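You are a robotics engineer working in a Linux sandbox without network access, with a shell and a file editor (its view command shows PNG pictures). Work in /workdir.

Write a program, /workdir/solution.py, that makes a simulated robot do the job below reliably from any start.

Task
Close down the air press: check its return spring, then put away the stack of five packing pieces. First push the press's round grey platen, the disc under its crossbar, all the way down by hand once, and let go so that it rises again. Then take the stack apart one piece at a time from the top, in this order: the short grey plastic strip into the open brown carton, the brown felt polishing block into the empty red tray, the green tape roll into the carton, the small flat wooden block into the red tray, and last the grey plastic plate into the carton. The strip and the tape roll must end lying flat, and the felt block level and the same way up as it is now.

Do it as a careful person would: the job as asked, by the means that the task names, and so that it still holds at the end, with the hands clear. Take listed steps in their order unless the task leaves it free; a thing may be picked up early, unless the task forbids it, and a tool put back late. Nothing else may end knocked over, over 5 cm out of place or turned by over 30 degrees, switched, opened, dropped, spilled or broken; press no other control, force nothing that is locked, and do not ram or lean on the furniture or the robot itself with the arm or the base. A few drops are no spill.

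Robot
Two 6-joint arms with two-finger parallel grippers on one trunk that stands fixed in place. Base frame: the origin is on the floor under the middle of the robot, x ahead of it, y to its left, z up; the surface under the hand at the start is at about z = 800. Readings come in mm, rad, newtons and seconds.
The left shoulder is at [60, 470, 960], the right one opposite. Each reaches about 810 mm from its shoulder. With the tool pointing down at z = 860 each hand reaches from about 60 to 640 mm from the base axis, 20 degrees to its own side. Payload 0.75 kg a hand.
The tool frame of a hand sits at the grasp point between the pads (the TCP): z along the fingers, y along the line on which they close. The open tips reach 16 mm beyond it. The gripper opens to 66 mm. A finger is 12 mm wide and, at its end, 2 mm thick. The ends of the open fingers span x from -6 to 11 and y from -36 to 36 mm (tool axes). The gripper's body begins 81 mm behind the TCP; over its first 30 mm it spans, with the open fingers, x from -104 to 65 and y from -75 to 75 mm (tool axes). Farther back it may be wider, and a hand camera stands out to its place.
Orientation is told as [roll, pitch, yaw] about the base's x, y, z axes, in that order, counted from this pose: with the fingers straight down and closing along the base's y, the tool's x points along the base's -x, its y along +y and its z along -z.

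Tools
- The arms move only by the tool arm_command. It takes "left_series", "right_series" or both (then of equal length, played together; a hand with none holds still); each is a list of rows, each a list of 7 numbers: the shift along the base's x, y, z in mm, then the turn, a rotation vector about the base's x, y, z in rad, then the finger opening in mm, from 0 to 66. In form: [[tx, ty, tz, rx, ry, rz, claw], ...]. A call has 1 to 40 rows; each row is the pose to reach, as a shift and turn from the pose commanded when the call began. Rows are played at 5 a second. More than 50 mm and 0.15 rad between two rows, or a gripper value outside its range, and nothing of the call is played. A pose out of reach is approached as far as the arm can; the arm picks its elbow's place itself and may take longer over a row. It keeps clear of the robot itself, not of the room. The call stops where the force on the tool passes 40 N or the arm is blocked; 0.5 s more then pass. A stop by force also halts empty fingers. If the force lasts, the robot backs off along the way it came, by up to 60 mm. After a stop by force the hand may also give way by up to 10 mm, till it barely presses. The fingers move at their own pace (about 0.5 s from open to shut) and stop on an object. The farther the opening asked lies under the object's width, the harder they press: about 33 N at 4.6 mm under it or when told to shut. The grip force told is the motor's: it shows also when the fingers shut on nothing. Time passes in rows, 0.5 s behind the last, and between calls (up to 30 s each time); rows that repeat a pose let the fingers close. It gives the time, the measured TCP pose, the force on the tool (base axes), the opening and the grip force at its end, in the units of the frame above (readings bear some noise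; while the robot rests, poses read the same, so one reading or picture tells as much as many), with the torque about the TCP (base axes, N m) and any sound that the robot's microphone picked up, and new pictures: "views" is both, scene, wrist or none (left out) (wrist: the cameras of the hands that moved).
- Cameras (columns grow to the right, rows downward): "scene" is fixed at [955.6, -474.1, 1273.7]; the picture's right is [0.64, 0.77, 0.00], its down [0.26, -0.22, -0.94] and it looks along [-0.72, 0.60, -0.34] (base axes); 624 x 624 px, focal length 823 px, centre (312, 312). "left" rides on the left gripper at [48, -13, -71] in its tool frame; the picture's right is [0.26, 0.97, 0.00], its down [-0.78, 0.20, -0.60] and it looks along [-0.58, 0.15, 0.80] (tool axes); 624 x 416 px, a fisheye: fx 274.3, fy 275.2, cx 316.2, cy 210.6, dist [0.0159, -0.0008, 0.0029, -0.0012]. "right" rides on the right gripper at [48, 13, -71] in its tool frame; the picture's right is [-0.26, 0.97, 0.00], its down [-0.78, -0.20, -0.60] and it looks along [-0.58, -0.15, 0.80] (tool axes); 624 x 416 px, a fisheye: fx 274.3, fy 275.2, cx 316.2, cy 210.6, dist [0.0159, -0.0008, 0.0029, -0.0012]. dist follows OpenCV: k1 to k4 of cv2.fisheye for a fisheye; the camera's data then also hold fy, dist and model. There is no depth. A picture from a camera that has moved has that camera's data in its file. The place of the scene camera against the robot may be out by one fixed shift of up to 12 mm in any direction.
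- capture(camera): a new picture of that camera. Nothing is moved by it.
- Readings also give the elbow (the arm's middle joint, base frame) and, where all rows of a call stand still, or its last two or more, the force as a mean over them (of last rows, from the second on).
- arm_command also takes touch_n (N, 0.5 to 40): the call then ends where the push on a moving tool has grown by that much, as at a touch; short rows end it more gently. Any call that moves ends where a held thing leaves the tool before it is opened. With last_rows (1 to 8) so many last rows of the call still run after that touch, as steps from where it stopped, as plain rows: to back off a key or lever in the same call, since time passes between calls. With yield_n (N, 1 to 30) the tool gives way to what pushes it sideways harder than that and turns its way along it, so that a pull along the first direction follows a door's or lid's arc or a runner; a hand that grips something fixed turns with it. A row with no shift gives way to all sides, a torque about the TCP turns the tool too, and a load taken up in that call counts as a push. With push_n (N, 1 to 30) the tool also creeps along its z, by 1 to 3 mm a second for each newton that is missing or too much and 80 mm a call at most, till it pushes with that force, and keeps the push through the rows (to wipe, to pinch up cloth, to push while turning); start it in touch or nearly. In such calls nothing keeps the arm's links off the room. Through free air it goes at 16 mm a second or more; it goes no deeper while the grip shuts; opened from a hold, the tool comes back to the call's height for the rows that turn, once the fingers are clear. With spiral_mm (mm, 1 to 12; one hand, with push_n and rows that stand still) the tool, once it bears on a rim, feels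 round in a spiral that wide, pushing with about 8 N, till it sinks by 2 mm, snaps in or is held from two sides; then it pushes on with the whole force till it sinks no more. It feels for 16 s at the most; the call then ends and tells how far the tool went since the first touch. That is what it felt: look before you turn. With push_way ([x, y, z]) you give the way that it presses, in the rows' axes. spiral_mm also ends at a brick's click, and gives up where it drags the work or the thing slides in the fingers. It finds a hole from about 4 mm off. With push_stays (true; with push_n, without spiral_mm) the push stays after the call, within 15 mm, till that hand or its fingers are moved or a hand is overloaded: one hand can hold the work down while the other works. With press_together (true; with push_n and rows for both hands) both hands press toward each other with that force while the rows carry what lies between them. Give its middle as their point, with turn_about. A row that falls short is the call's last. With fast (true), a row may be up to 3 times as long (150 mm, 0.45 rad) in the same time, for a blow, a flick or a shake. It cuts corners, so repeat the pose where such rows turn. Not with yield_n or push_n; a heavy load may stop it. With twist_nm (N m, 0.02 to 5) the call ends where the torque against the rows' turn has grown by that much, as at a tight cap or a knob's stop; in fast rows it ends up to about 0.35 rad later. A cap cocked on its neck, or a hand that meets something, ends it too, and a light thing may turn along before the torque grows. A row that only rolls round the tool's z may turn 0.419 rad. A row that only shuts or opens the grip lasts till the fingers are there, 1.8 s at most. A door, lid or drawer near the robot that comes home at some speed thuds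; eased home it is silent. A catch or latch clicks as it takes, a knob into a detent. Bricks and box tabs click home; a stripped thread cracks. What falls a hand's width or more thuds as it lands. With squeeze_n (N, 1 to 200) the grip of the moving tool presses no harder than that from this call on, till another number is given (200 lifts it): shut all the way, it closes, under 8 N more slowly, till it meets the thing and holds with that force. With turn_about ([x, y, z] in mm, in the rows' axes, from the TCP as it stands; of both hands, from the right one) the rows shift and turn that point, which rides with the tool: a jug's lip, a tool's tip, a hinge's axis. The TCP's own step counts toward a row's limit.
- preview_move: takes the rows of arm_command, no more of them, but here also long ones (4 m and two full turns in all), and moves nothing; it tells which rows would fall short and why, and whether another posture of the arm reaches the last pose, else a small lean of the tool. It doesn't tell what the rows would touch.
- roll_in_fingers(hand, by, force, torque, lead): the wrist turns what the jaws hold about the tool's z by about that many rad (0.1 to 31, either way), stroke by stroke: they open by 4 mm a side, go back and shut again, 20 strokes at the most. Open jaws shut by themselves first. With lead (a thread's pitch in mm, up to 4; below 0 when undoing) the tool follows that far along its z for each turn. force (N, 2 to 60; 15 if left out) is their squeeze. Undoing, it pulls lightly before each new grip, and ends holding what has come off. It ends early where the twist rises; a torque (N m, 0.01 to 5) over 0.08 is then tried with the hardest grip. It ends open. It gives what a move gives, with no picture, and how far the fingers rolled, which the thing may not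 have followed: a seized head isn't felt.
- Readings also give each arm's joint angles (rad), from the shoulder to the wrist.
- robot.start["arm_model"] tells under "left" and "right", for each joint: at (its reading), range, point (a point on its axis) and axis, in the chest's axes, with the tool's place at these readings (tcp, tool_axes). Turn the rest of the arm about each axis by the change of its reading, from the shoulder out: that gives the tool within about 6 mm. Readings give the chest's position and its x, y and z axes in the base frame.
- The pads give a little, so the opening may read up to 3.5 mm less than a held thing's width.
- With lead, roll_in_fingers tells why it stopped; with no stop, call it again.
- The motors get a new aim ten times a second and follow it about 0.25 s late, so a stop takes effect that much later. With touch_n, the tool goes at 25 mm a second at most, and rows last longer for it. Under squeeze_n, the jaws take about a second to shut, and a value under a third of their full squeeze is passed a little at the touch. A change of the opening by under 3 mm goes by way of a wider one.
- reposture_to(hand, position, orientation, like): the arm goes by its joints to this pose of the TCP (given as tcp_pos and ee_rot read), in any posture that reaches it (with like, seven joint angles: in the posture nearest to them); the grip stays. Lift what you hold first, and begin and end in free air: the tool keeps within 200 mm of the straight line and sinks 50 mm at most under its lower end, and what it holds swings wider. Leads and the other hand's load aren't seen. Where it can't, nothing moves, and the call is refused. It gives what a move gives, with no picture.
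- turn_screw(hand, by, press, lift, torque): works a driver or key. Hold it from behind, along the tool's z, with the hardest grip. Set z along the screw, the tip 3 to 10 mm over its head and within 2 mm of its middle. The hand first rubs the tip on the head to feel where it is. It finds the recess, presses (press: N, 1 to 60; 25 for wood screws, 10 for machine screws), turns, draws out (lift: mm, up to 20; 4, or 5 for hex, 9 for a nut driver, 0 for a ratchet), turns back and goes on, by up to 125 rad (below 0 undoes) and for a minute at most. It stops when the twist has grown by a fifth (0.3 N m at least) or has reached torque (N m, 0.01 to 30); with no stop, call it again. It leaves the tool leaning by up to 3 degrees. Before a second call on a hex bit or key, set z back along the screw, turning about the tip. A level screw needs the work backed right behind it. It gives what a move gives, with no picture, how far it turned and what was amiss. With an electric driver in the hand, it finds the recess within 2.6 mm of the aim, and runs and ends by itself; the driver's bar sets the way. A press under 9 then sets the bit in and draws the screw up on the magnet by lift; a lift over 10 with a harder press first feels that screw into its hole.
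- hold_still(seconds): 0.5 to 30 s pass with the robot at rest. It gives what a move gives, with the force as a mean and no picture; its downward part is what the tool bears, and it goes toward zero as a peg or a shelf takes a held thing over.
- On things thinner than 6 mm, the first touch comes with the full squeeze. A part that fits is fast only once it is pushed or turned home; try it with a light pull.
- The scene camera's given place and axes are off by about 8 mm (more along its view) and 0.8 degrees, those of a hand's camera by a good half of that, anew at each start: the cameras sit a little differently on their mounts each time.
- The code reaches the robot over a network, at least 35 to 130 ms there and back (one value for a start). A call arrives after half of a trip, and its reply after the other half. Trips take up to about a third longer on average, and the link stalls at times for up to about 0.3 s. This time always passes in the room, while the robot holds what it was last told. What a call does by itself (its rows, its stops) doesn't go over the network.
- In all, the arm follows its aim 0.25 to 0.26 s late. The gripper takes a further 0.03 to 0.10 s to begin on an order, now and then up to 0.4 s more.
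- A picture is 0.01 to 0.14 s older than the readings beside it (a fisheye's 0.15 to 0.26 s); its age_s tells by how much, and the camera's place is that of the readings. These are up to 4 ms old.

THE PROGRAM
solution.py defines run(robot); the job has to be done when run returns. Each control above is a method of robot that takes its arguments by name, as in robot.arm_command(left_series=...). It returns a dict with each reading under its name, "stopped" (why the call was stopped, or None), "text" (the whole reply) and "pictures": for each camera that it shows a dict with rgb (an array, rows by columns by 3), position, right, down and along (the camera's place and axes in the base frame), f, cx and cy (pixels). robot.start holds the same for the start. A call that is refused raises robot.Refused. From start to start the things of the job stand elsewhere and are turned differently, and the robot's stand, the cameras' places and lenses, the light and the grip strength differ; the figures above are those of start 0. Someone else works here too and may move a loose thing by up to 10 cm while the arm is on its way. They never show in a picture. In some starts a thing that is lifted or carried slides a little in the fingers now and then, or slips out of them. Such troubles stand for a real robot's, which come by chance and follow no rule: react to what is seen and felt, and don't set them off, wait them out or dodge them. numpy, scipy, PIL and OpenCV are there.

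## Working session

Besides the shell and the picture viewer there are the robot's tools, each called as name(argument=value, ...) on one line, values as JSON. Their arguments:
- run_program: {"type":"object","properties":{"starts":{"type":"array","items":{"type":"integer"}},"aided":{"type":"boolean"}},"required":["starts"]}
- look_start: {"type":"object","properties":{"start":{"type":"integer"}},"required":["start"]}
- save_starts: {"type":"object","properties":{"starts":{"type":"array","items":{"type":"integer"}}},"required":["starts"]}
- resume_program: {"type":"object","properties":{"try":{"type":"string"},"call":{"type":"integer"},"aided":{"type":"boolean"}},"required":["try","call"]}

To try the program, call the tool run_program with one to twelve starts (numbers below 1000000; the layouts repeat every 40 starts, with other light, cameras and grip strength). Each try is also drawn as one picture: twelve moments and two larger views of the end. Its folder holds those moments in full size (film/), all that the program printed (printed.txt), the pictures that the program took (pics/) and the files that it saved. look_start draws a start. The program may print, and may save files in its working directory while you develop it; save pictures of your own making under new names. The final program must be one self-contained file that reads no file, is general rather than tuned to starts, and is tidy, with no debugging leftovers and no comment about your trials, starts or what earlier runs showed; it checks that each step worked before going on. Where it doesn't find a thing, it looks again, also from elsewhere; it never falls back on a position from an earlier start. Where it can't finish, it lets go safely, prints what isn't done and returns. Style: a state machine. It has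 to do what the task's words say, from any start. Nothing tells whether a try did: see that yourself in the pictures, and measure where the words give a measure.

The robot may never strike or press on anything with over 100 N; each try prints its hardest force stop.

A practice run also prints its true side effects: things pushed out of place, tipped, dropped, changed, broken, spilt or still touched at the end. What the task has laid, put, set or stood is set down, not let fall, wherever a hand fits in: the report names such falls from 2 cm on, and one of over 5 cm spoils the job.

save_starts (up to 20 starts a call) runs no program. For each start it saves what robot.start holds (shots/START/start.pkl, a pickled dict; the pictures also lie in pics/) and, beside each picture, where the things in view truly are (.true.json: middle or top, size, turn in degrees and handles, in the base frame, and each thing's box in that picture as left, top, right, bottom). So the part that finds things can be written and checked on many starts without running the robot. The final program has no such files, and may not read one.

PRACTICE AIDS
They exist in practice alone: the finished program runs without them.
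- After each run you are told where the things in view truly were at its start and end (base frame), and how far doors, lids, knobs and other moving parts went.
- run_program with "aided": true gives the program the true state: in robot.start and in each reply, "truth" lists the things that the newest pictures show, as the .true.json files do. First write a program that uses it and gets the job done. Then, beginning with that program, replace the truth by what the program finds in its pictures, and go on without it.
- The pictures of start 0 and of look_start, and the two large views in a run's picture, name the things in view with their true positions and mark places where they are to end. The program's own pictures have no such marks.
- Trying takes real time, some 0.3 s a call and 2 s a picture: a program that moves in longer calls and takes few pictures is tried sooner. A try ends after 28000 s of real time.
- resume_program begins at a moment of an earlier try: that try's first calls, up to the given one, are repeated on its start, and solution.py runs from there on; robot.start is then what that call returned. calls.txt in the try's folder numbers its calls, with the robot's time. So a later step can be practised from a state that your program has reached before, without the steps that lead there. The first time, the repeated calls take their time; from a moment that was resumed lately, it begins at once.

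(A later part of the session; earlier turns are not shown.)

```bash
cd /workdir && cat src/d_plan.py
```

```text
# ------------------------------------------------------------------ planning

DOWN = np.diag([-1.0, 1.0, -1.0])   # the tool pointing down, its camera looking ahead
ROOMY = 30.0                        # gaps wider than this are all alike
SAFE = 14.0                         # the gap to keep on the way


def pointing(yaw, tilt, bearing):
    """Tool rotation: turned by yaw about the vertical, then its tips swung out toward a bearing."""
    return about(Z, bearing) @ about(Y, -tilt) @ about(Z, yaw - bearing) @ DOWN


def least(*values):
    """A smooth minimum, so that the second worst of several margins counts as well."""
    return -1.5 * np.logaddexp.reduce(-np.array(np.broadcast_arrays(*values)) / 1.5)


def clearance(solids, poses, obstacles, level=BENCH):
    """For each pose of the moving solids: the least gap to all that stands higher than a level."""
    shape, poses = poses.shape[:-2], poses.reshape(-1, 4, 4)
    corners = place(poses, np.vstack([solid.corners for solid in solids]))
    low, high = corners.min((0, 1)) - ROOMY, corners.max((0, 1)) + ROOMY
    height = corners[..., 2].min(1) - level
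    gap, edges = np.where(height < -1, height, ROOMY), [np.zeros((1, 3))]
    for thing in obstacles:
        for solid in thing.body:
            extent = place(thing.pose, solid.corners)
            if (extent.max(0) > low).all() and (extent.min(0) < high).all() and extent[:, 2].max() > level + 2:
                gap = np.minimum(gap, solid.distance(place(inv(thing.pose), corners)).min(1))
                points = place(thing.pose, solid.points)
                edges.append(points[((points > low) & (points < high)).all(1)])
    for part in np.array_split(np.arange(len(poses)), len(poses) // 100 + 1):
        points = place(inv(poses[part]), np.vstack(edges))
        gap[part] = np.min([gap[part]] + [solid.distance(points).min(1) for solid in solids], axis=0)
    return gap.reshape(shape)


def plan_route(arm, goal, solids, obstacles):
    """Joint path to a pose: up, across at the lowest height that clears the obstacles, and down."""
    ends = np.array([arm.tool(), goal])
    at_ends = np.minimum(SAFE, clearance(solids, ends, obstacles) - 1)
    routes = []
    for height in ends[:, 2, 3].max() + np.arange(0, 300, 15):
        raised = arm.tool(arm.solve(shifted(ends, np.outer(height - ends[:, 2, 3], Z)), reserve=30)[0])
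        rises, sinks = height - ends[:, 2, 3] > 3
        legs = [(raised[0], at_ends[0])] * int(rises) + [(raised[1] if sinks else goal, SAFE)]
        path, shortfall = arm.joints[None], 0
        for pose, wanted in legs + [(goal, at_ends[1])] * int(sinks):
            leg = arm.path_to(pose, 22, path[-1])
            path = np.vstack([path, leg])
            shortfall += max(wanted - clearance(solids, arm.tool(leg), obstacles).min(), 0)
        routes.append((shortfall + 0.02 * height, path[1:]))
        if not shortfall:
            break
    return min(routes, key=lambda route: route[0])[1]


class Push:
    """A way to push the platen with one finger of the open hand, clear of the rest of the press.

    This near to full reach, the friction of a sinking arm reads as a force that, on top of the
    spring's, trips the force stop. So the push is made in strokes of the waist and the wrist, and
    the arm sinks between them, while the finger merely holds the platen. The numbers of a push are
    the finger's side and its spot on the platen (along and across the crossbar); at a stroke's end,
    the hand's swing about the line from the shoulder and its roll; how much more it is rolled at a
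    stroke's start; and the elbow's bend at the end.
    """

    SPREAD = np.array([0, 3, 2, 0.15, 0.2, 0.2, 0.08])
    LEAST_BEND = 0.35
    STROKE = 40.0   # the length of a stroke
    GIVE = 9.0      # by about so much the arm gives way under the spring in the last stroke
    FLEX = 0.002    # by so much the elbow straightens per mm of a stroke, so that its friction helps

    def __init__(self, arm, press):
        self.arm, self.press = arm, press
        self.target = None  # the depth, and what was to go, at the end of the last stroke
        self.boost = 0.0    # force that the spring has been found to need beyond the usual
        guesses = grid([-1, 1], [0], [23], np.arange(-1.6, 1.6, 0.15), circle(24) - np.pi, [0], [0.45, 0.7])
        self.refine(np.stack(guesses, 1), np.geomspace(1, 0.15, 14))

    def refine(self, guesses, scales):
        def mutate(numbers, scale):
            return numbers + scale * self.SPREAD * RANDOM.normal(size=numbers.shape)

        self.numbers = evolve(guesses, lambda numbers, _: self.rate(numbers), mutate, scales, 12, 12)
        self.merit = self.rate(self.numbers[None])[0]

    def update(self):
        """Adapt the push to what has been seen."""
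        self.refine(self.numbers[None], np.geomspace(0.4, 0.1, 12))

    def stand_off(self, distance):
        return self.poses([-35], self.STROKE)[0] @ frame(-distance * Z)

    def poses(self, depths, to_go=0, numbers=None):
        """Tool poses at these depths (below 0: over the platen) with so much of a stroke to go."""
        numbers = self.numbers if numbers is None else numbers
        side, along, across, swing, roll, more_roll, bend = numbers.T[..., None]
        arm, (depths, to_go) = self.arm, np.broadcast_arrays(depths, to_go)
        lever = place(nudged(frame(), arm.errors[Arm.HAND]), self.fingertip(side)) + arm.hand * Z
        lever = lever @ turn(arm.errors[Arm.HAND][3:])

        def triangle(depth, bend):
            """Shoulder, wrist and fingertip; the wrist's height is middle + radius * cos(swing)."""
            spot = np.broadcast_arrays(along, across - 0.3 * depth.clip(max=0), PLATEN_TOP + 5 - depth)
            spot = place(self.press.pose, np.stack(spot, -1) @ about(Z, BAR_ANGLE).T)
            x, y, z = np.moveaxis(spot - place(arm.base(arm.errors), arm.shoulder), -1, 0)
            span, length = np.sqrt(x * x + y * y + z * z), norm(lever, axis=-1)
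            stretch, slope = abs(arm.upper + arm.fore * np.exp(1j * bend)), np.arccos(z / span)
            kink = np.arccos(np.clip((span ** 2 + length ** 2 - stretch ** 2) / (2 * span * length), -1, 0.999))
            return (frame(spot, about(Z, np.arctan2(y, x)) @ about(Y, slope)), kink,
                    z - length * np.cos(slope) * np.cos(kink), length * np.sin(slope) * np.sin(kink))

        *_, middle, radius = triangle(depths + to_go, bend)
        wrist = middle + radius * np.cos(swing) - arm.fore * self.FLEX * to_go
        tip, kink, middle, radius = triangle(depths, bend + self.FLEX * to_go)
        swing = np.sign(swing) * np.arccos(np.clip((wrist - middle) / radius, -1, 1))
        rotation = about(Z, swing) @ about(Y, kink) @ about(Z, roll + more_roll * to_go / self.STROKE)
        return tip @ frame(0 * Z, rotation @ turn(np.cross(unit(lever), Z))) @ frame(-self.fingertip(side))

    @staticmethod
    def fingertip(side, opening=WIDE_OPEN):
        return TIP + np.multiply.outer(side, Y * opening / 2)

    def rate(self, numbers):
        to_go = self.STROKE * np.array([1, 1, 1, 0.5, 0, 1, 0.5, 0])
        poses = self.poses([-35, -15, 0, 19, 38, 36, 53, PLATEN_STROKE], to_go, numbers)
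        hand = self.arm.solids(WIDE_OPEN)
        fingers, body = (clearance(part, poses, [self.press], BENCH + 62).min(1) for part in (hand[:2], hand[2:]))
        rim = PLATEN_RADIUS - 2 - norm(numbers[:, 1:3] - (2, 0), axis=1)
        spare, slack = self.arm.solve(poses)[1].min(1), numbers[:, 6] - self.LEAST_BEND
        shortfall = np.minimum([spare, rim - 6, 100 * slack, 30 * (abs(numbers[:, 3]) - 0.55)], 0).sum(0)
        sweep = norm(twist_between(poses[:, 2], poses[:, -1])[:, 3:], axis=1)
        return least(1.6 * fingers, body, 1.5 * rim, 3 + 20 * slack) + 2 * shortfall - 3 * sweep

    def spot(self):
        """Where the finger is, in the press's frame."""
        return place(inv(self.press.pose) @ self.arm.tool(), self.fingertip(self.numbers[0], self.arm.opening))

    def depth(self):
        """How far the finger has the platen pushed in."""
        return PLATEN_TOP + 5 - self.spot()[2]

    def is_bearing(self):
        """Whether the finger is over the platen and bears a load."""
        reach = unit(self.arm.reach(self.arm.joints))
        return (self.arm.force @ unit(Z - reach[2] * reach) > 12 and self.depth() < PLATEN_STROKE + 7
                and norm(self.spot()[:2]) < PLATEN_RADIUS + 6)

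    def withdraw(self):
        """Let the platen up gently and lift the finger off it."""
        for _ in range(8):
            if self.depth() < -20:
                return
            with suppress(Blocked):
                self.glide(self.depth() - self.STROKE if self.depth() > 45 else -35, self.STROKE)
        raise Blocked("the finger does not come off the platen")

    def glide(self, depth, to_go):
        """Move to a pose of the push without pushing on; a platen that is in follows the finger."""
        now, options = self.depth(), np.arange(self.STROKE + 1)
        wound = options[np.argmin(norm(self.arm.solve(self.poses(now, options))[0] - self.arm.joints, axis=1))]
        rows = int(max(abs(depth - now), abs(to_go - wound)) / 7) + 1
        depths, to_go = np.linspace((now, wound), (depth, to_go), rows + 1)[1:].T
        self.bear(depths, to_go, (depths > -0.1) * (9 + 0.13 * depths), sinks=depth + to_go[-1] > now + wound - 10)

    def stroke(self):
        """Wind the arm up with the finger on the platen, then push on as far as one stroke goes."""
        start = np.clip(self.depth() + 2, 0, PLATEN_STROKE + self.GIVE - self.STROKE)
        self.glide(start, self.STROKE)
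        to_go = np.linspace(self.STROKE, 0, 8)[1:]
        self.bear(start + self.STROKE - to_go, to_go, 23 + self.boost + 0.09 * (start + self.STROKE - to_go))
        self.target = start + self.STROKE, 0

    def press_on(self):
        """Carry the last stroke a little farther."""
        short = max(PLATEN_STROKE - self.depth(), 0)
        self.boost = min(self.boost + 0.2 * short, 4)
        more = min(0.6 * short + 2.5, 5)
        depth, to_go = self.target = self.target[0] + more, max(self.target[1] - more, -5)
        self.bear([depth], [to_go], [30 + self.boost])

    def bear(self, depths, to_go, forces, sinks=False):
        self.arm.lean(self.arm.solve(self.poses(depths, to_go))[0], self.fingertip(self.numbers[0]), forces, sinks)


def grasps(piece, width):
    """Tool poses, in the piece's frame, that take it from above where it has this width."""
    poses = [np.zeros((0, 4, 4))]
    pitch = np.linspace(-0.9, 0.9, 13)
    for axis, middle, span in piece.grips:
        down = -piece.pose[2, :3]
        if span == width and abs(axis @ down) < 0.7:
            down = unit(down - axis * (axis @ down))
            thickness = np.ptp(piece.corners @ down)
            depth = np.minimum(thickness / 2 - min(0.2 * thickness, 4) - 5 * abs(np.sin(pitch)), 8)
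            poses.append(frame(middle, np.c_[np.cross(axis, down), axis, down] @ about(Y, pitch))
                         @ frame(np.outer(depth / np.cos(pitch), Z) - TIP))
    return np.concatenate(poses)


class Transfer:
    """A way for one arm to take a piece and to lay it in a container, right way up.

    Its numbers are the index of the grasp, and the piece's x, y and yaw in the container.
    """

    SPREAD = np.array([0.7, 8, 8, 0.3])
    APPROACH_GAP, RELEASE_GAP = 16.0, 9.0     # by so much the fingers are wider than the piece

    def __init__(self, world, arm, width, piece, container, follower):
        self.world, self.arm, self.width = world, arm, width
        self.piece, self.container, self.follower = piece, container, follower
        self.opening = min(width + self.APPROACH_GAP, WIDE_OPEN)
        self.grasps, self.merit, self.origin = grasps(piece, width), -np.inf, piece.pose
        self.grasps = self.grasps[self.strain(piece.pose @ self.grasps) < 10] if len(self.grasps) else []
        if len(self.grasps):
            poses = piece.pose @ self.grasps
            gaps = clearance(arm.solids(self.opening), poses, self.obstacles(), piece.bottom())
            self.costs = self.strain(poses) + np.maximum(5 - gaps, 0) + 2 * np.arccos(-poses[:, 2, 2].clip(-1, 1))
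            self.choose_spot()

    def obstacles(self):
        return [thing for thing in self.world.standing() if thing is not self.piece]

    def contents(self):
        return [thing for thing in self.obstacles() if thing is not self.container and self.container.holds(thing)]

    def strain(self, poses):
        """What it costs to work at, and over, poses that are near the limits of the arm."""
        spare = np.minimum(*self.arm.solve(np.array([poses, shifted(poses, 55 * Z)]))[1])
        return 0.1 * np.maximum(40 - spare, 0) + np.maximum(12 - spare, 0)

    def choose_spot(self):
        """Search the whole container: its floor or, failing that, the top of what it holds."""
        for self.on_top in (False, True):
            limits = np.r_[len(self.grasps) / 2, self.container.size[:2] / 2 - 30, np.pi]
            guesses = RANDOM.uniform(-limits, limits, (1500, 4)) + (limits[0] - 0.5, 0, 0, 0)
            self.refine(guesses, np.geomspace(1, 0.1, 9), 30)
            if self.gaps(self.numbers[None])[0].min() > 1 or not self.contents():
                break

    def update(self):
        """Adapt the spot to how the piece really sits in the hand, and to what has been seen."""
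        self.grasps, self.costs = inv(self.piece.pose)[None], np.zeros(1)
        merit = self.merit
        self.refine(self.numbers[None], np.geomspace(0.4, 0.05, 6), 8)
        if self.merit < min(merit - 1, 1):
            self.choose_spot()

    def refine(self, guesses, scales, keep):
        def mutate(numbers, scale):
            return numbers + scale * self.SPREAD * RANDOM.normal(size=numbers.shape)

        self.numbers = evolve(guesses, lambda numbers, _: self.rate(numbers), mutate, scales, keep, 7)
        self.merit = self.rate(self.numbers[None])[0]

    def level(self):
        """The height at which the piece comes to rest."""
        return max([self.container.bottom() + 3] + [thing.top() for thing in self.contents() if self.on_top])

    def chosen(self, numbers):
        return np.rint(numbers[..., 0]).astype(int).clip(0, len(self.grasps) - 1)

    def spots(self, numbers):
        middles = place(self.container.pose, numbers[..., 1:] * (1, 1, 0))
        middles[..., 2] = self.level() + self.piece.size[2] / 2
        return frame(middles, about(Z, numbers[..., 3] + heading(self.container.pose)))

    def gaps(self, numbers):
        """The gaps around the piece and around the hand that lets go of it."""
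        spots, around = self.spots(numbers), (self.obstacles(), self.level())
        hand = self.arm.solids(min(self.width + self.RELEASE_GAP, WIDE_OPEN))
        inside = (self.container.size[:2] / 2 - abs(numbers[:, 1:3])).min(1)
        return (np.minimum(inside, clearance(self.piece.body, spots, *around)),
                clearance(hand, spots @ self.grasps[self.chosen(numbers)], *around))

    def rate(self, numbers):
        spots, chosen, contents = self.spots(numbers), self.chosen(numbers), self.contents()
        margin = ROOMY
        if self.on_top and contents:    # near the middle of what is to carry it
            middle = np.average([thing.pose[:2, 3] for thing in contents], 0, [thing.size.prod() for thing in contents])
            margin = 12 - 0.5 * norm(spots[:, :2, 3] - middle, axis=1)
        elif self.follower and not contents:    # leave a corner free for the piece that follows
            radius, *corner = grid(np.arange(25, 50, 1.5), (-1, 1), (-1, 1), [0])
            centres = np.stack(corner, 1) * (self.container.size / 2 - 2.5 - radius[:, None])
            centres = place(inv(spots) @ self.container.pose, centres) * (1, 1, 0)
            margin = np.minimum(self.piece.body[0].distance(centres), radius).max(1)
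            margin -= norm(self.follower.corners[:, :2], axis=1).max()
        return least(*self.gaps(numbers), margin, 10) - self.costs[chosen] - self.strain(spots @ self.grasps[chosen])

    def grasp_pose(self):
        return self.piece.pose @ self.grasps[self.chosen(self.numbers)]

    def release_pose(self):
        return self.spots(self.numbers) @ self.grasps[self.chosen(self.numbers)]

    def hover_pose(self):
        return shifted(self.release_pose(), (self.container.top() + SAFE + 3 - self.level()) * Z)

    def is_gripped(self):
        return -5 < self.arm.opening - self.width < 7
```

```bash
cd /workdir && cat src/e_job.py src/z_debug.py
```

```text
# ------------------------------------------------------------------ the job

class Job:
    """The state machine. Each state is a method that checks its own work and gives the next one."""

    SURVEY = [(290, 100, 1050, 0.0, 0.0), (270, 250, 1020, 0.7, 0.1), (330, 150, 1000, 1.5, 0.0),
              (280, -30, 1020, -0.8, 0.1), (340, 60, 1010, -0.2, 0.45)]     # x, y outward, z, yaw, tilt
    HOVER = 45.0        # height over a grasp from which it is checked
    PATIENCE = 6        # setbacks allowed in one step

    def __init__(self, robot):
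        self.robot = robot
        self.arms = [Arm(robot, "right"), Arm(robot, "left")]
        self.press = make_press()
        tray = make_container("red tray", 150, 130, 32, "red")
        carton = make_container("carton", 118, 118, 45, "brown")
        self.steps = [(make_block("strip", 86, 18, 16, "grey"), carton), (make_felt_block(), tray),
                      (make_tape_roll(), carton), (make_block("wooden block", 43, 50, 8, "brown"), tray),
                      (make_block("plate", 87, 51, 15, "grey"), carton)]
        self.containers = [tray, carton]
        self.pieces = [piece for piece, _ in self.steps]
        self.world = World(self.arms, self.containers + self.pieces + [self.press])
        self.arm = self.push = self.transfer = None
        self.pushed, self.setbacks, self.complaints = False, 0, []

    def run(self):
        state = self.survey
        while state:
            try:
                state = state()
            except (Setback, self.robot.Refused) as trouble:
                print(f"Setback in '{state.__name__}': {trouble}")
                self.setbacks += 1
                state = self.recover if self.setbacks < self.PATIENCE + 3 else None
        undone = ["the platen is not pushed all the way down"] * (not self.pushed) + self.complaints
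        undone += [f"the {piece.name} is not laid in the {container.name}" for piece, container in self.steps]
        print("Not done: " + "; ".join(undone) + "." if undone else "The job is done.")

    # ---- moves and looks that the states share

    def held(self):
        return next((thing for thing in self.world.known() if thing.holder), None)

    def travel(self, pose, claw=None, arm=None):
        arm, held = arm or self.arm, self.held()
        solids = arm.solids(max(arm.opening, claw or 0))
        if held and held.holder is arm:
            solids = solids + [Solid(place(held.pose, held.body[0].corners), step=100)]
        arm.follow(plan_route(arm, pose, solids, self.world.standing()), claw)

    def park(self, arm):
        pose = frame((250, 450 * arm.side, 1100), DOWN)
        if norm((arm.tool() - pose)[:3, 3]) > 40:
            self.travel(pose, arm=arm)

    def use(self, arm):
        self.arm = arm
        for other in self.arms:
            if other is not arm:
                self.park(other)

    def look(self, *wanted):
        """Take in a picture, which must show the wanted things. Tells whether one has moved."""
        view, held = self.arm.photograph(), self.held()
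        if held:
            if not self.transfer.is_gripped():
                raise Setback(f"the {held.name} is not in the hand")
            self.world.doubt(held, SLIP)
        moved = [self.world.has_moved(view, thing) for thing in wanted if thing is not self.press]
        verdicts = self.world.observe(view)
        for thing in wanted:
            if thing is not held and not verdicts.get(thing):
                self.world.forget(thing, *filter(thing.holds, self.world.standing()))
                raise Setback(f"the {thing.name} is not seen where it should be")
        return any(moved)

    # ---- finding things

    def survey(self):
        """Look over the bench with each hand in turn, till all is found and both are calibrated."""
        world, views = self.world, []
        for arm in self.arms:
            if arm.calibrated and not self.missing():
                continue
            self.use(arm)
            own, elsewhere = [], min(self.setbacks, 1) * RANDOM.uniform(-1, 1, 3) * (40, 60, 0)
            for x, y, z, yaw, tilt in self.SURVEY:
                rotation = pointing(-arm.side * yaw, tilt, -0.3 * arm.side)
                self.travel(frame(elsewhere + (x, arm.side * y, z), rotation), WIDE_OPEN)
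                own.append(arm.photograph())
            if not arm.calibrated:
                world.align_camera(own)
                if not world.known():
                    world.find_container(own, self.containers[self.setbacks % 2])
            arm.calibrated |= world.calibrate(own, self.containers)
            if arm.calibrated:
                views += own
                self.find_missing(views)
        if self.missing() or not all(arm.calibrated for arm in self.arms):
            raise Setback("not found: " + ", ".join(thing.name for thing in self.missing() or self.containers))
        return self.next_step

    def missing(self):
        needed = {thing for step in self.steps for thing in step} | {self.press}
        return [thing for thing in self.world.things if thing.pose is None and thing in needed]

    def find_missing(self, views):
        world, stacked = self.world, [piece for piece, _ in self.steps]
        for container in self.containers:
            if container.pose is None:
                world.find_container(views, container)
        if self.press.pose is None:
            world.find_press(views, self.press)
        if not all(arm.calibrated for arm in self.arms):
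            return
        if any(piece.pose is None for piece in stacked):
            world.forget(*stacked)
            any(world.find_stack(views, stacked[top:]) for top in range(len(stacked) - 1))
        for piece in self.pieces[::-1]:
            if piece.pose is None:
                tops = [other.top() for other in self.pieces if other.pose is not None]
                world.find_piece(views, piece, [BENCH, BENCH + 3] * 2 + tops)

    def next_step(self):
        if not self.pushed:
            return self.approach_platen
        return self.choose_grasp if self.steps else self.finish

    # ---- the press

    def approach_platen(self):
        push = self.push = max((Push(arm, self.press) for arm in self.arms), key=lambda push: push.merit)
        self.use(push.arm)
        self.travel(push.stand_off(90), WIDE_OPEN)
        self.look(self.press)
        push.update()
        self.arm.move(push.stand_off(8), 10)
        self.look(self.press)
        push.update()
        self.arm.move(push.poses([-9], push.STROKE)[0], 8, within=2.5)
        return self.push_platen

    def push_platen(self):
        """Stroke on until the platen rests at the end of its travel: it thuds, or goes no farther."""
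        push, deepest, last = self.push, 0, 0
        for attempt in range(40):
            try:
                push.press_on() if last > PLATEN_STROKE - 10 else push.stroke()
            except Blocked:     # the spring has pushed the hand back a little
                last, push.boost = 0, max(push.boost - 0.4, -1)
                if deepest > PLATEN_STROKE - 1.5 - 0.12 * attempt:
                    return self.check_platen
                continue
            if not push.is_bearing():
                raise Setback("the finger is not on the platen")
            depth = push.depth()
            if depth > PLATEN_STROKE - 4 and (self.arm.thud or depth < last + 0.8):
                return self.check_platen
            deepest, last = max(deepest, depth), depth
        raise Setback("the platen does not go all the way down")

    def check_platen(self):
        self.world.platen_is_down(self.arm.photograph(), self.press)
        self.pushed, self.setbacks = True, 0
        return self.release_platen

    def release_platen(self):
        self.push.withdraw()
        if self.world.platen_is_down(self.arm.photograph(), self.press):
            self.complaints.append("the platen has not risen again")
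        self.arm.move(self.push.stand_off(90), 12)
        self.push = None
        return self.next_step

    # ---- the stack

    def choose_grasp(self):
        (piece, container), *later = self.steps
        follower = next((other for other, target in later if target is container), None)
        self.transfer = max((Transfer(self.world, arm, width, piece, container, follower)
                             for arm in self.arms for width in {grip[2] for grip in piece.grips}),
                            key=lambda transfer: transfer.merit - 0.1 * transfer.width)
        if self.transfer.merit < -15:
            raise Setback(f"no way is found to bring the {piece.name} into the {container.name}")
        self.use(self.transfer.arm)
        return self.reach

    def reach(self):
        transfer, piece = self.transfer, self.transfer.piece
        self.travel(shifted(transfer.grasp_pose(), self.HOVER * Z), transfer.opening)
        self.world.doubt(piece, 3 * FLAT)
        if self.look(piece):
            return self.choose_grasp
        self.arm.move(shifted(transfer.grasp_pose(), (min(piece.size[2], 24) + 6) * Z), 10, within=2.5)
        self.world.doubt(piece, FLAT)
        if self.look(piece):
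            return self.choose_grasp
        return self.grasp

    def grasp(self):
        arm, piece = self.arm, self.transfer.piece
        arm.move(self.transfer.grasp_pose(), 6, within=1.5)
        arm.grip(self.transfer.width - 8, rows=5)
        if not self.transfer.is_gripped():
            raise Setback(f"the fingers did not close on the {piece.name}")
        self.transfer.origin = piece.pose
        self.world.put(piece, inv(arm.tool()) @ piece.pose, FREE, holder=arm)
        return self.lift

    def lift(self):
        self.arm.move(shifted(self.arm.tool(), 22 * Z), 6)
        self.look(self.transfer.piece)
        self.transfer.update()
        return self.carry

    def carry(self):
        transfer = self.transfer
        for _ in range(5):
            if transfer.merit < -12:
                break
            self.travel(transfer.hover_pose())
            self.look(transfer.piece, transfer.container)
            transfer.update()
            if norm(twist_between(self.arm.tool(), transfer.hover_pose()) / FREE) < 12:
                return self.set_down
        raise Setback(f"no room is found in the {transfer.container.name}")

    def set_down(self):
        arm, transfer, piece = self.arm, self.transfer, self.transfer.piece
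        arm.move(transfer.hover_pose(), 8, within=2.5)
        arm.move(shifted(transfer.release_pose(), 7 * Z), 6)
        self.look(piece, transfer.container)
        transfer.update()
        arm.move(shifted(transfer.release_pose(), Z), 4)
        self.let_go()
        return self.inspect

    def let_go(self):
        arm, piece = self.arm, self.held()
        self.world.put(piece, arm.tool() @ piece.pose, 2 * FREE)
        arm.grip(self.transfer.width + Transfer.RELEASE_GAP, rows=4)
        arm.move(shifted(arm.tool(), 65 * Z), 9)

    def inspect(self):
        piece, container = self.steps[0]
        self.look(container, piece)
        if not container.holds(piece) or piece.pose[2, 2] < np.cos(0.5 if self.transfer.on_top else 0.13):
            raise Setback(f"the {piece.name} does not lie flat in the {container.name}")
        self.steps.pop(0)
        self.setbacks = 0
        return self.next_step

    # ---- setbacks and the end

    def recover(self):
        """Free the hand, laying back what it holds, and then look over the bench again."""
        arm, held = self.arm, self.held()
        if self.push:
            push, self.push = self.push, None
            if self.press.pose is not None and push.depth() > 0 and push.is_bearing():
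                push.withdraw()
            arm.move(shifted(arm.tool(), 25 * Z) @ frame(-70 * Z), 8)
        elif held and self.transfer.is_gripped():
            back = self.transfer.origin @ inv(held.pose)
            self.travel(shifted(back, 22 * Z))
            arm.move(back, 5, within=2.5)
            self.let_go()
        else:
            if held:
                self.world.forget(held)
            arm.grip(arm.opening + Transfer.RELEASE_GAP)
            arm.move(shifted(arm.tool(), max(BENCH + 140 - arm.tool()[2, 3], 5) * Z), 10)
        return self.survey if self.setbacks < self.PATIENCE else self.finish

    def finish(self):
        for arm in sorted(self.arms, key=lambda arm: arm is not self.arm):
            self.park(arm)


def run(robot):
    Job(robot).run()


# ---- development only
import pickle, time, traceback, builtins
np.set_printoptions(precision=1, suppress=True, linewidth=200)
WALL = [0, time.time()]; LOG = []; JOB = []; SNAP = {}
class Spy:
    def __init__(s, robot):
        s.r = robot; s.start = robot.start; s.Refused = robot.Refused; LOG.append(dict(robot.start, call='start'))
    def __getattr__(s, name):
        def f(**k):
            t0 = time.time(); r = getattr(s.r, name)(**k); WALL[0] += time.time() - t0; LOG.append(dict(r, call=name, args=k))
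            if r['stopped'] or 'reach' in r['text']: say('STOP', (r['stopped'] or 'reach')[:130].replace('the force on the tool passed its limit','F').split('(the read')[0], len(k.get('left_series', k.get('right_series', ()))))
            for l in r['text'].split('\n'):
                if 'sound' in l or 'heard' in l: say('SOUND', l[:100])
            if r.get('pictures') and JOB: snap('pre')
            return r
        return f
NOTES = open('notes.txt', 'w')
def say(*a): builtins.print(len(LOG) - 1, *a, file=NOTES, flush=True)
def print(*a): say('PRINT', *a); builtins.print(len(LOG) - 1, str(*a)[:110])
def snap(key):
    w = JOB[0].world
    SNAP[len(LOG) - 1, key] = dict(cov=w.cov.copy(), errors=[a.errors.copy() for a in w.arms], cast=[a.lens.cast for a in w.arms], last=[a.last_look for a in w.arms], poses=[t.pose for t in w.things], holders=[t.holder and t.holder.name for t in w.things], steps=len(JOB[0].steps))
def wrap(cls, name, after):
    f = getattr(cls, name)
    @__import__("functools").wraps(f)
    def g(s, *a, **k):
        r = f(s, *a, **k); after(s, r, *a); return r
    setattr(cls, name, g)
def brief(P): return 'None' if P is None else '%s y%.0f t%.0f' % (P[:3, 3], np.degrees(np.arctan2(P[1, 0], P[0, 0])), np.degrees(np.arccos(min(P[2, 2], 1))))
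DEG = np.array([1, 1, 1, 57.3, 57.3, 57.3])
wrap(Job, '__init__', lambda s, r, *a: JOB.append(s))
wrap(Job, 'survey', lambda s, r: say('survey', '; '.join(t.name[:5] + brief(t.pose) for t in s.world.things[:3] + s.world.things[-1:]), 't%.0f' % LOG[-1]['time']))
wrap(World, 'shows', lambda s, r, v, t, p: say('locate', t.name, len(v), r, brief(p), s.tally(v, t, p[None])[:, 0].round()))
wrap(World, 'platen_is_down', lambda s, r, v, p: say('PLATEN down', r))
wrap(World, 'has_moved', lambda s, r, v, t: r and say('MOVED', t.name, brief(t.pose)))
def _obs(s, r, v, things=None):
    snap('post')
    if things is None: say(' look', ' '.join('%s%s%.0f/%.0f' % ((t.name[:2], ':' if r[t] else '!') + tuple(np.ravel(v.evidence(t, (s.to_camera(v, t.holder) @ t.pose)[None])))) for t in r), *[twist_between(GRIP[0], t.pose) * DEG for t in s.things if t.holder])
wrap(World, 'observe', _obs)
wrap(Job, 'approach_platen', lambda s, r: say('push', s.arm.name, '%.1f' % s.push.merit, s.push.numbers * [1, 1, 1, 57, 57, 57, 100]))
def _bear(p, r, *x):
    a = p.arm; u = unit(a.reach(a.joints)); o = place(inv(p.press.pose) @ a.tool(), p.fingertip(p.numbers[0])) @ about(Z, BAR_ANGLE)
    say(' d%.1f at %.0f,%.0f F%.0f,%.0f' % (p.depth(), *o[:2], u @ a.force, unit(Z - u[2] * u) @ a.force))
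wrap(Push, 'bear', _bear)
wrap(Job, 'choose_grasp', lambda s, r: say('PLAN', s.transfer.piece.name, s.arm.name, 'w%d m%.1f' % (s.transfer.width, s.transfer.merit), brief(s.transfer.grasp_pose() @ frame(rotation=DOWN))))
GRIP = [None]
def _grasp(s, r):
    t = s.transfer; GRIP[0] = t.piece.pose; say(' grasp w%.1f' % s.arm.opening, 'miss', place(s.arm.tool(), TIP) - place(t.origin @ t.grasps[t.chosen(t.numbers)], TIP))
wrap(Job, 'grasp', _grasp)
wrap(Job, 'inspect', lambda s, r: say(' laid', brief(s.transfer.piece.pose), 'off', twist_between(s.transfer.spots(s.transfer.numbers), s.transfer.piece.pose) * DEG, 'gaps', np.ravel(s.transfer.gaps(s.transfer.numbers[None])), 't%.0f' % LOG[-1]['time']))
real_run = run
def run(robot):
    try: real_run(Spy(robot))
    except Exception: say(traceback.format_exc()); builtins.print(traceback.format_exc())
    finally: say('wall robot %.0f all %.0f cpu %.0f' % (WALL[0], time.time() - WALL[1], time.process_time())); pickle.dump(LOG, open('log.pkl', 'wb')); pickle.dump(SNAP, open('snap.pkl', 'wb'))
```

```bash
cd /workdir && cat src/c_vision.py
```

```text
# ------------------------------------------------------------------ pictures

class Lens:
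    """A hand camera's fisheye model."""

    def __init__(self, picture):
        self.focal = np.array([picture["f"], picture["fy"]])
        self.centre = np.array([picture["cx"], picture["cy"]])
        self.warp = np.r_[np.array(picture["dist"])[::-1], 1]
        self.cast = None    # the camera's colour cast, once it has been measured
        rows, columns = picture["rgb"].shape[:2]
        self.cells = np.stack(np.meshgrid(np.arange(0.5, columns, 2), np.arange(0.5, rows, 2)), -1)
        offset = (self.cells - self.centre) / self.focal
        angles = np.linspace(0, 1.5, 300)
        angle = np.interp(norm(offset, axis=-1), angles * np.polyval(self.warp, angles ** 2), angles)
        self.rays = np.dstack([unit(offset) * np.sin(angle)[..., None], np.cos(angle)])
        self.blind = angle > 1.08
        self.blind[[0, -1]] = True

    def pixels(self, points):
        radius = np.hypot(points[..., 0], points[..., 1]) + 1e-9
        angle = np.minimum(np.arctan2(radius, points[..., 2]), 1.6)
        scale = angle * np.polyval(self.warp, angle ** 2) / radius
        return self.centre + self.focal * points[..., :2] * scale[..., None]

    def depth(self, solids, pose):
        """Half-size picture of the distance to solids whose pose in the camera's frame is given."""
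        depth = np.full(self.blind.shape, 1e4, np.float32)
        for solid in solids:
            towards = unit(place(pose, solid.corners))
            axis = unit(towards.mean(0))
            spread = (towards @ axis).min()
            near = self.rays @ axis >= (spread if spread > 0 else -1)
            entry = solid.entry(inv(pose)[:3, 3], self.rays[near] @ pose[:3, :3])
            depth[near] = np.minimum(depth[near], entry)
        return depth


def lookup(image, pixels):
    column, row = np.moveaxis(np.rint(pixels).astype(int), -1, 0)
    return image[row.clip(0, image.shape[0] - 1), column.clip(0, image.shape[1] - 1)]


class View:
    """One picture of a hand camera, sorted into colours, with the readings that go with it."""

    def __init__(self, arm, rgb):
        self.arm, self.lens, self.rgb = arm, arm.lens, rgb
        self.joints, self.opening = arm.joints, arm.opening
        image = cv2.GaussianBlur(rgb.astype(np.float32), (0, 0), 0.7)
        chroma = np.log(image[..., ::2] + 8) - np.log(image[..., 1:2] + 8)
        if self.lens.cast is None:
            lit, cast = chroma[(image.min(2) > 70) & (image.max(2) < 235)], np.zeros(2, np.float32)
            for radius in (0.2, 0.12, 0.08, 0.05):
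                cast = np.vstack([cast, lit[norm(lit - cast, axis=1) < radius]]).mean(0)
            self.lens.cast = cast
        warm, cold = np.moveaxis(chroma - self.lens.cast, -1, 0)
        hue, saturation, light = np.degrees(np.arctan2(cold, warm)), np.hypot(warm, cold), image.mean(2)
        violet = cold + 1.2 * warm + 0.03 * ramp(light, 70, 30)     # the tinge of the grey plastic
        self.colours = {
            "red": ramp(abs(hue + 3), 28, 18) * ramp(saturation, 0.15, 0.33),
            "brown": ramp(abs(hue + 54), 26, 16) * ramp(saturation, 0.1, 0.25),
            "green": ramp(abs(hue + 140), 40, 25) * ramp(saturation, 0.15, 0.35),
            "blue": ramp(abs(hue - 105), 35, 22) * ramp(saturation, 0.2, 0.4),
            "grey": ramp(saturation, 0.32, 0.22) * ramp(light, 160, 130) * ramp(violet, 0.032, 0.072),
            "pale": ramp(saturation, 0.35, 0.25) * ramp(light, 50, 80),
            "dark": ramp(image.max(2), 80, 50)}
        image[..., ::2] /= np.exp(self.lens.cast)
        self.shades = np.dstack([image.mean(2), 2 * (image[..., ::2] - image[..., 1:2])])
        self.cover = {}     # for each thing: depth of all else, and where that has the thing's colour

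    def outline(self, thing, solid, poses):
        """The solid's visible outline for each of the poses (camera frame).

        Gives, per outline point: the pose's index, the point on the solid, its pixel, the outward
        direction in the picture and the length in pixels that it stands for.
        """
        eyes = -np.einsum("hji,hj->hi", poses[:, :3, :3], poses[:, :3, 3])
        first, second = (eyes @ side.T > (side * solid.points).sum(1) for side in (solid.first, solid.second))
        which, sample = np.nonzero((first != second) | (first & solid.creases))
        points, rotations = solid.points[sample], poses[which, :3, :3]
        seen = np.einsum("nij,nj->ni", rotations, points) + poses[which, :3, 3]
        pixels = self.lens.pixels(seen)
        along = self.lens.pixels(seen + np.einsum("nij,nj->ni", rotations, solid.spans[sample])) - pixels
        outward = unit(along)[:, ::-1] * (-1, 1) * np.where(first[which, sample], 1, -1)[:, None]
        free = norm(seen, axis=1) < lookup(self.cover[thing][0], pixels / 2 - 0.25)
        for mask in thing.masks:
            if mask is not solid:
                free &= mask.entry(eyes[which], points - eyes[which]) > 0.995
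        return which[free], points[free], pixels[free], outward[free], norm(along[free], axis=1)

    def evidence(self, thing, poses, reach=2.5):
        """For each pose: how many pixels of outline the picture bears out, and how many should show."""
        borne, shown = np.zeros((2, len(poses)))
        for solid in thing.looks:
            which, _, pixels, outward, length = self.outline(thing, solid, poses)
            inner, outer = pixels - reach * outward, pixels + reach * outward
            inside, outside = lookup(self.shades, inner), lookup(self.shades, outer)
            proof = ramp(norm(inside - outside, axis=1) / (20 + inside[:, 0]), 0.06, 0.25)
            if solid.colour:
                colour = self.colours[solid.colour]
                alike = lookup(self.cover[thing][1], outer / 2 - 0.25)
                change = np.maximum(1 - lookup(colour, outer), 0.7 * np.maximum(alike, proof))
                proof = lookup(colour, inner) * change * (0.6 + 0.4 * proof)
            lit = 0.3 + 0.7 * ramp(inside[:, 0], 20, 45)    # deep shade tells little either way
            borne += np.bincount(which, proof * length, len(poses))
            shown += np.bincount(which, np.maximum(proof, lit) * length, len(poses))
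        return borne, shown

    def edges(self, thing, pose, reach):
        """Outline points, the edge pixels found within reach of them, their normals and weights."""
        found = []
        offsets = np.arange(-reach - 3, reach + 3.1, 0.5)
        for solid in thing.looks:
            _, points, pixels, outward, length = self.outline(thing, solid, pose[None])
            if not len(points):
                continue
            lines = (pixels[:, None] + offsets[:, None] * outward[:, None]).astype(np.float32)
            shades = cv2.remap(self.shades, lines, None, cv2.INTER_CUBIC, borderMode=cv2.BORDER_REPLICATE)
            slope = norm(shades[:, 6:-4] - shades[:, 4:-6], axis=2)
            before, here, after = slope[:, :-2], slope[:, 1:-1], slope[:, 2:]
            merit = ((here >= before) & (here > after) & (here > 3.5)) * np.minimum(here, 25)
            merit *= np.exp(-0.5 * (offsets[6:-6] / reach) ** 2)
            if solid.colour:
                colour = cv2.remap(self.colours[solid.colour], lines, None, cv2.INTER_LINEAR)
                merit *= np.maximum(colour[:, 1:-11] - colour[:, 11:-1] - 0.3, 0)
            keep = np.flatnonzero(merit.max(1) > 0)
            peak = keep, merit[keep].argmax(1)
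            shift = offsets[6:-6][peak[1]] + (before - after)[peak] / (before - 2 * here + after)[peak] / 4
            found.append((points[keep], pixels[keep] + shift[:, None] * outward[keep], outward[keep],
                          np.minimum(length[keep] / 6, 1)))
        return [np.concatenate(column) for column in zip(*found)]


# ------------------------------------------------------------------ the estimate

SLIDE = np.array([1, 1, 0, 0, 0, 0])        # ways in which a thing can be off, per mm: shifted,
FLAT = np.array([1, 1, 0, 0, 0, 0.02])      # turned as well,
FREE = np.array([1, 1, 1, 0.03, 0.03, 0.03])    # or anyhow
SEATED = 0.15 * FREE                        # how well a thing lies on what is under it
SLIP = np.array([2, 0.3, 2, 0.015, 0.06, 0.015])    # how a piece can shift in the fingers
FOUND = SEATED + (10, 10, 0, 0, 0, 0.08)    # how well a search places a thing
MISS_COST = 0.4     # a pose scores its pixels of outline that are borne out, less this share of all


class World:
    """Kalman filter over the errors of both arms and the poses of all things."""

    GOOD_MATCH = 0.55   # share of its outline that must be borne out for a thing to count as seen
    IN_VIEW = 60        # pixels of outline that must show for a picture to tell anything

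    def __init__(self, arms, things):
        self.arms, self.things = arms, things
        sigma = []
        for member in arms + things:
            own = Arm.ERROR_SIGMA if member in arms else FREE
            member.slots = np.arange(len(own)) + len(sigma)
            sigma += list(own)
        self.cov = np.diag(np.square(sigma))

    def known(self):
        return [thing for thing in self.things if thing.pose is not None]

    def standing(self):
        return [thing for thing in self.known() if not thing.holder]

    def put(self, thing, pose, sigma, holder=None):
        """Start a thing's estimate afresh."""
        thing.pose, thing.holder = pose, holder
        self.fade(thing.slots, 0, sigma)

    def fade(self, slots, share, sigma):
        self.cov[slots] *= share
        self.cov[:, slots] *= share
        self.cov[slots, slots] += (1 - share ** 2) * sigma ** 2

    def doubt(self, thing, sigma):
        self.cov[thing.slots, thing.slots] += sigma ** 2

    def to_camera(self, view, held=False, errors=None):
        """Transform into a view's camera frame from the base frame or, if held, the tool frame."""
        arm = view.arm
        errors = arm.errors if errors is None else errors
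        mount = nudged(arm.mount, errors[..., Arm.MOUNT])
        return inv(mount if held else arm.tool(view.joints, errors) @ mount)

    def linearise(self, view, thing, change=0.0):
        """A thing's pose in the camera's frame after a change of the state, and its derivative."""
        count, step = len(self.cov), 1e-5
        changes = change + step * np.eye(count + 1, count, -1)
        pose = thing.pose if thing.slots is None else nudged(thing.pose, changes[:, thing.slots])
        poses = self.to_camera(view, thing.holder, view.arm.errors + changes[:, view.arm.slots]) @ pose
        return poses[0], twist_between(poses[0], poses[1:]).T / step

    def find_cover(self, view, things):
        """Work out for each of the things what else is expected in the picture."""
        fingers = view.lens.depth(view.arm.solids(view.opening)[:5], self.to_camera(view, held=True))
        fingers = cv2.erode(np.where(view.lens.blind, 0, fingers), np.ones((5, 5)))
        depths = {other: view.lens.depth(other.body, self.to_camera(view, other.holder) @ other.pose)
                  for other in self.known() if other.holder in (None, view.arm)}
        for thing in things:
            nearest, alike = np.full_like(fingers, 1e4), np.zeros_like(fingers)
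            for other, depth in depths.items():
                if other is not thing:
                    alike[depth < nearest] = other.colour == thing.colour
                    nearest = np.minimum(nearest, depth)
            nearest = np.minimum(1.01 * nearest + 1, cv2.erode(nearest, np.ones((3, 3))) + 12)
            own = np.where(view.lens.blind, 0, 1e4) if thing.name == "fingers" else fingers
            view.cover[thing] = np.minimum(nearest, own), alike

    def track(self, view, thing):
        """The pose in the camera's frame that fits best among those that the estimate allows."""
        pose, slope = self.linearise(view, thing)
        spread = np.linalg.cholesky(slope @ self.cov @ slope.T + 1e-10 * np.eye(6))
        guesses = np.vstack([np.zeros(6), 1.3 * RANDOM.normal(size=(1200, 6))])
        blur = view.lens.pixels(nudged(pose, guesses @ spread.T)[:, :3, 3]).std(0).max()

        def score(tries, scale):
            poses = nudged(pose, tries @ spread.T)
            borne, shown = view.evidence(thing, poses, np.clip(blur * scale, 2, 7))
            return borne - MISS_COST * shown - 2 * (tries ** 2).sum(1)

        scales = [scale for scale in 0.5 * 0.65 ** np.arange(8) if scale > min(0.3, 0.5 / blur)]
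        best = evolve(guesses[:int(100 + 50 * blur)], score,
                      lambda tries, scale: tries + scale * RANDOM.normal(size=tries.shape), scales, 12, 16)
        return nudged(pose, spread @ best)

    def verdict(self, view, thing, pose):
        """True if the picture shows the thing at that pose, False if not, None if it can't tell."""
        borne, shown = np.ravel(view.evidence(thing, pose[None]))
        return None if shown < self.IN_VIEW else bool(borne > self.GOOD_MATCH * shown)

    def fit(self, view, poses):
        """The change of the state, and its covariance, that lays the outlines on the edges."""
        prior, change = inv(self.cov), np.zeros(len(self.cov))
        information = prior
        for reach, outliers in ((4, (50, 8, 2)), (3, (1.5, 1)), (2, (0.7, 0.7))):
            edges = {thing: view.edges(thing, pose, reach) for thing, pose in poses.items()}
            poses = dict(poses)
            for outlier in outliers:
                information, pull = prior.copy(), prior @ change
                for thing in filter(edges.get, edges):
                    points, pixels, normals, weights = edges[thing]
                    poses[thing], slope = self.linearise(view, thing, change)
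                    near = nudged(poses[thing], 1e-5 * np.eye(7, 6, -1))
                    miss = ((view.lens.pixels(place(near, points)) - pixels) * normals).sum(-1)
                    rows = (miss[1:] - miss[0]).T / 1e-5
                    weighted = rows.T * weights / (1 + (miss[0] / outlier) ** 2)
                    information += slope.T @ (weighted @ rows) @ slope
                    pull += slope.T @ (weighted @ miss[0])
                change = change - np.linalg.solve(information, pull)
        return change, inv(information)

    def observe(self, view, things=None):
        """Take in a picture. Gives the verdict on each known thing."""
        arm = view.arm
        memory = 0.9 * np.exp(-2 * norm(view.joints - arm.last_look))
        self.fade(arm.slots[Arm.PLAY], memory, Arm.ERROR_SIGMA[Arm.PLAY])
        arm.errors[Arm.PLAY] *= memory
        arm.last_look = view.joints
        things = things or [thing for thing in self.known() if thing.holder in (None, arm)]
        self.find_cover(view, things)
        poses = {thing: self.track(view, thing) for thing in things
                 if self.verdict(view, thing, self.to_camera(view, thing.holder) @ thing.pose) is not None}
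        verdicts = {thing: self.verdict(view, thing, pose) for thing, pose in poses.items()}
        change, cov = self.fit(view, {thing: poses[thing] for thing in poses if verdicts[thing]})
        self.cov = (cov + cov.T) / 2
        for member in self.arms:
            member.errors = member.errors + change[member.slots]
        for thing in self.known():
            thing.pose = nudged(thing.pose, change[thing.slots])
        return verdicts

    def align_camera(self, views):
        """Learn how a camera sits on its hand from the open fingers, dark in all of the pictures."""
        view = View(views[0].arm, np.max([view.rgb for view in views], axis=0))
        fingers = make_fingers(view.opening)
        fingers.pose, fingers.holder = frame(), view.arm
        return self.observe(view, [fingers]).get(fingers) and self.observe(view, [fingers]).get(fingers)

    def spots(self, view, thing, heights):
        """Points at the given heights that lie behind random pixels of the thing's colour."""
        odds = cv2.blur(view.colours[thing.colour], (5, 5))[::2, ::2] ** 4
        odds = odds * (view.cover[thing][0] > 120) * (1.02 - view.cover[thing][1])
        camera = inv(self.to_camera(view))
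        rays = view.lens.rays.reshape(-1, 3) @ camera[:3, :3].T
        odds = (odds.ravel().astype(float) + 1e-9) * (rays[:, 2] < -0.25)
        rays = rays[RANDOM.choice(len(rays), len(heights), p=odds / odds.sum())]
        return camera[:3, 3] + rays * ((heights - camera[2, 3]) / rays[:, 2])[:, None]

    def press_guesses(self, views):
        """The places along the bench's far side that lay the press's hoses on thin coloured lines."""
        poses = frame(np.stack(grid(np.arange(450, 900, 5), np.arange(-450, 450, 5), [BENCH]), 1))
        misses = np.zeros(len(poses))
        for view, (colour, course) in itertools.product(views, HOSES.items()):
            lines = cv2.morphologyEx(view.colours[colour], cv2.MORPH_TOPHAT, np.ones((9, 9)))
            gaps = cv2.distanceTransform(np.uint8(lines < 0.5), cv2.DIST_L2, 3)
            points = np.linspace(course[:-1], course[1:], 4, endpoint=False).reshape(-1, 3)
            misses += lookup(gaps, view.lens.pixels(place(self.to_camera(view) @ poses, points))).clip(max=10).sum(1)
        return poses[np.argsort(misses)[:50]]

    def resting_guesses(self, views, thing, levels=(BENCH,)):
        """Poses behind pixels of the thing's colour in which it rests at one of the levels."""
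        guesses = []
        for view in views:
            count = 3000 // len(views)
            rests = thing.rests[RANDOM.integers(len(thing.rests), size=count)]
            spots = self.spots(view, thing, RANDOM.choice(levels, count) + abs(rests[:, 2]) @ thing.size / 2)
            guesses.append(frame(spots, about(Z, RANDOM.uniform(0, 2 * np.pi, count)) @ rests))
        guesses = np.concatenate(guesses)
        distances = np.min([norm(guesses[:, :3, 3] - arm.shoulder, axis=1) for arm in self.arms], axis=0)
        return guesses[distances <= max(680, distances.min())]

    def tally(self, views, thing, poses, reach=4):
        """The evidence of several pictures together."""
        return sum(np.array(view.evidence(thing, self.to_camera(view, thing.holder) @ poses, reach)) for view in views)

    def score(self, views, thing, poses, reach=2.5):
        return (1, -MISS_COST) @ self.tally(views, thing, poses, reach)

    def shows(self, views, thing, pose):
        """Whether the pictures together show the thing at this pose."""
        self.prepare(views, thing)
        borne, shown = self.tally(views, thing, pose[None])[:, 0]
        return borne > max(thing.plainness * shown, 3 * self.IN_VIEW)

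    def search(self, views, thing, guesses, freedom=FLAT):
        """The pose near any of the guesses that the pictures together bear out best."""
        def mutate(poses, scale):
            return nudged(poses, scale * freedom * RANDOM.normal(size=(len(poses), 6)))

        return evolve(guesses, lambda poses, scale: self.score(views, thing, poses, np.clip(scale, 2, 7)),
                      mutate, (8, 6, 5, 4, 3, 2, 1.5, 1, 0.7), 40, 10)

    def prepare(self, views, thing):
        for view in views:
            self.find_cover(view, [thing])

    def best_fit(self, views, things, openings):
        """Take in the pictures after each of several opening steps, and keep the best outcome.

        If none shows any of the things, the estimate stays as it was. Tells whether one did.
        """
        def save():
            return self.cov.copy(), [arm.errors.copy() for arm in self.arms], [thing.pose for thing in self.things]

        def restore(cov, errors, poses):
            self.cov = cov.copy()
            for arm, values in zip(self.arms, errors):
                arm.errors = values.copy()
            for thing, pose in zip(self.things, poses):
                thing.pose = pose

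        def clearness(view):
            self.find_cover(view, things)
            return sum(self.tally([view], thing, thing.pose[None])[1, 0] for thing in things)

        outcomes = [(0, save())]
        for opening in openings:
            restore(*outcomes[0][1])
            opening()
            for view in sorted(views, key=clearness, reverse=True):
                self.observe(view, things)
            scores = [self.score(views, thing, thing.pose[None])[0] for thing in things
                      if self.shows(views, thing, thing.pose)]
            outcomes.append((sum(scores), save()))
        score, state = max(outcomes, key=lambda outcome: outcome[0])
        restore(*state)
        return score > 0

    def calibrate(self, views, things):
        """Learn an arm's errors from its pictures of known things."""
        things = [thing for thing in things if thing.pose is not None]
        return bool(things) and self.best_fit(views, things, [partial(self.observe, view, things) for view in views[:3]])

    def find_container(self, views, container):
        """Each picture is searched by itself, as they may not agree before the arm is calibrated."""
        def sight(view):
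            self.find_cover(view, [container])
            pose = self.search([view], container, self.resting_guesses([view], container), FREE * (1, 1, 1, 0.2, 0.2, 1))
            self.put(container, frame((*pose[:2, 3], BENCH + container.size[2] / 2), about(Z, heading(pose))), FOUND + 20 * SLIDE)
            self.observe(view, [container])

        self.best_fit(views, [container], [partial(sight, view) for view in views[-5:]])

    def find_press(self, views, press):
        self.prepare(views, press)
        pose = self.search(views, press, self.press_guesses(views), SLIDE / 2)
        self.best_fit(views, [press], [partial(self.put, press, pose, SEATED + FLAT + 15 * SLIDE)])

    def find_stack(self, views, pieces):
        """Look for these pieces lying on one another, the first on top."""
        stack, heights = make_stack(pieces)
        self.prepare(views, stack)
        pose = self.search(views, stack, self.resting_guesses(views, stack))
        found = self.shows(views, stack, pose)
        for piece, height in zip(pieces, heights):
            self.put(piece, shifted(pose, height * Z), SEATED + 2 * FLAT)
        if found and self.shows(views, pieces[0], pieces[0].pose):
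            return True
        self.forget(*pieces)
        return False

    def find_piece(self, views, piece, levels):
        """Look for a piece that rests at one of the levels or leans on something."""
        self.prepare(views, piece)
        guesses = self.resting_guesses(views, piece, levels)
        resting = self.search(views, piece, guesses)
        guesses[::3] = resting
        leaning = self.search(views, piece, nudged(guesses, 10 * FREE * RANDOM.normal(size=(len(guesses), 6))), FREE)
        is_resting = (1.15, -1) @ self.score(views, piece, np.array([resting, leaning])) > 0
        pose, sigma = (resting, FOUND + FREE / 2) if is_resting else (leaning, 4 * FREE)
        self.best_fit(views, [piece], [partial(self.put, piece, pose, sigma)])

    @staticmethod
    def forget(*things):
        for thing in things:
            thing.pose = thing.holder = None

    def has_moved(self, view, thing):
        """Check whether a thing was pushed or has slipped; if so, follow it and all that went with it."""
        spread, freedom, sigma, group = 4 * SLIP, SLIP / 2, 2 * SLIP, [thing]
        if not thing.holder:
            spread, freedom, sigma = 45 * SLIDE + 15 * FLAT, FLAT, FOUND
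            group = [other for other in self.standing() if norm((other.pose - thing.pose)[:2, 3]) < 60]
        self.find_cover(view, group)
        camera = self.to_camera(view, thing.holder)
        here = inv(camera) @ self.track(view, thing)
        borne, shown = self.tally([view], thing, here[None], 2.5)[:, 0]
        if borne > max(0.85 * shown, self.IN_VIEW):
            return False
        there = self.search([view], thing, nudged(thing.pose, spread * RANDOM.normal(size=(4000, 6))), freedom)
        old, new = self.score([view], thing, np.array([here, there]))
        if new < old + 0.15 * shown + 25 or not self.verdict(view, thing, camera @ there):
            return False
        motion = there @ inv(thing.pose)
        for other in group:
            old, new = self.score([view], other, np.array([other.pose, motion @ other.pose]), 4)
            if new >= old or other is thing:
                self.put(other, motion @ other.pose, sigma, thing.holder)
        return True

    def platen_is_down(self, view, press):
        """Whether a picture shows the platen at the bottom of its travel rather than at the top."""
        platen = make_platen()
        self.find_cover(view, [platen])
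        offsets = 2 * RANDOM.normal(size=(500, 3))
        up, down = (self.score([view], platen, shifted(press.pose, offsets - depth * Z)).max()
                    for depth in (0, PLATEN_STROKE))
        return down > up
```

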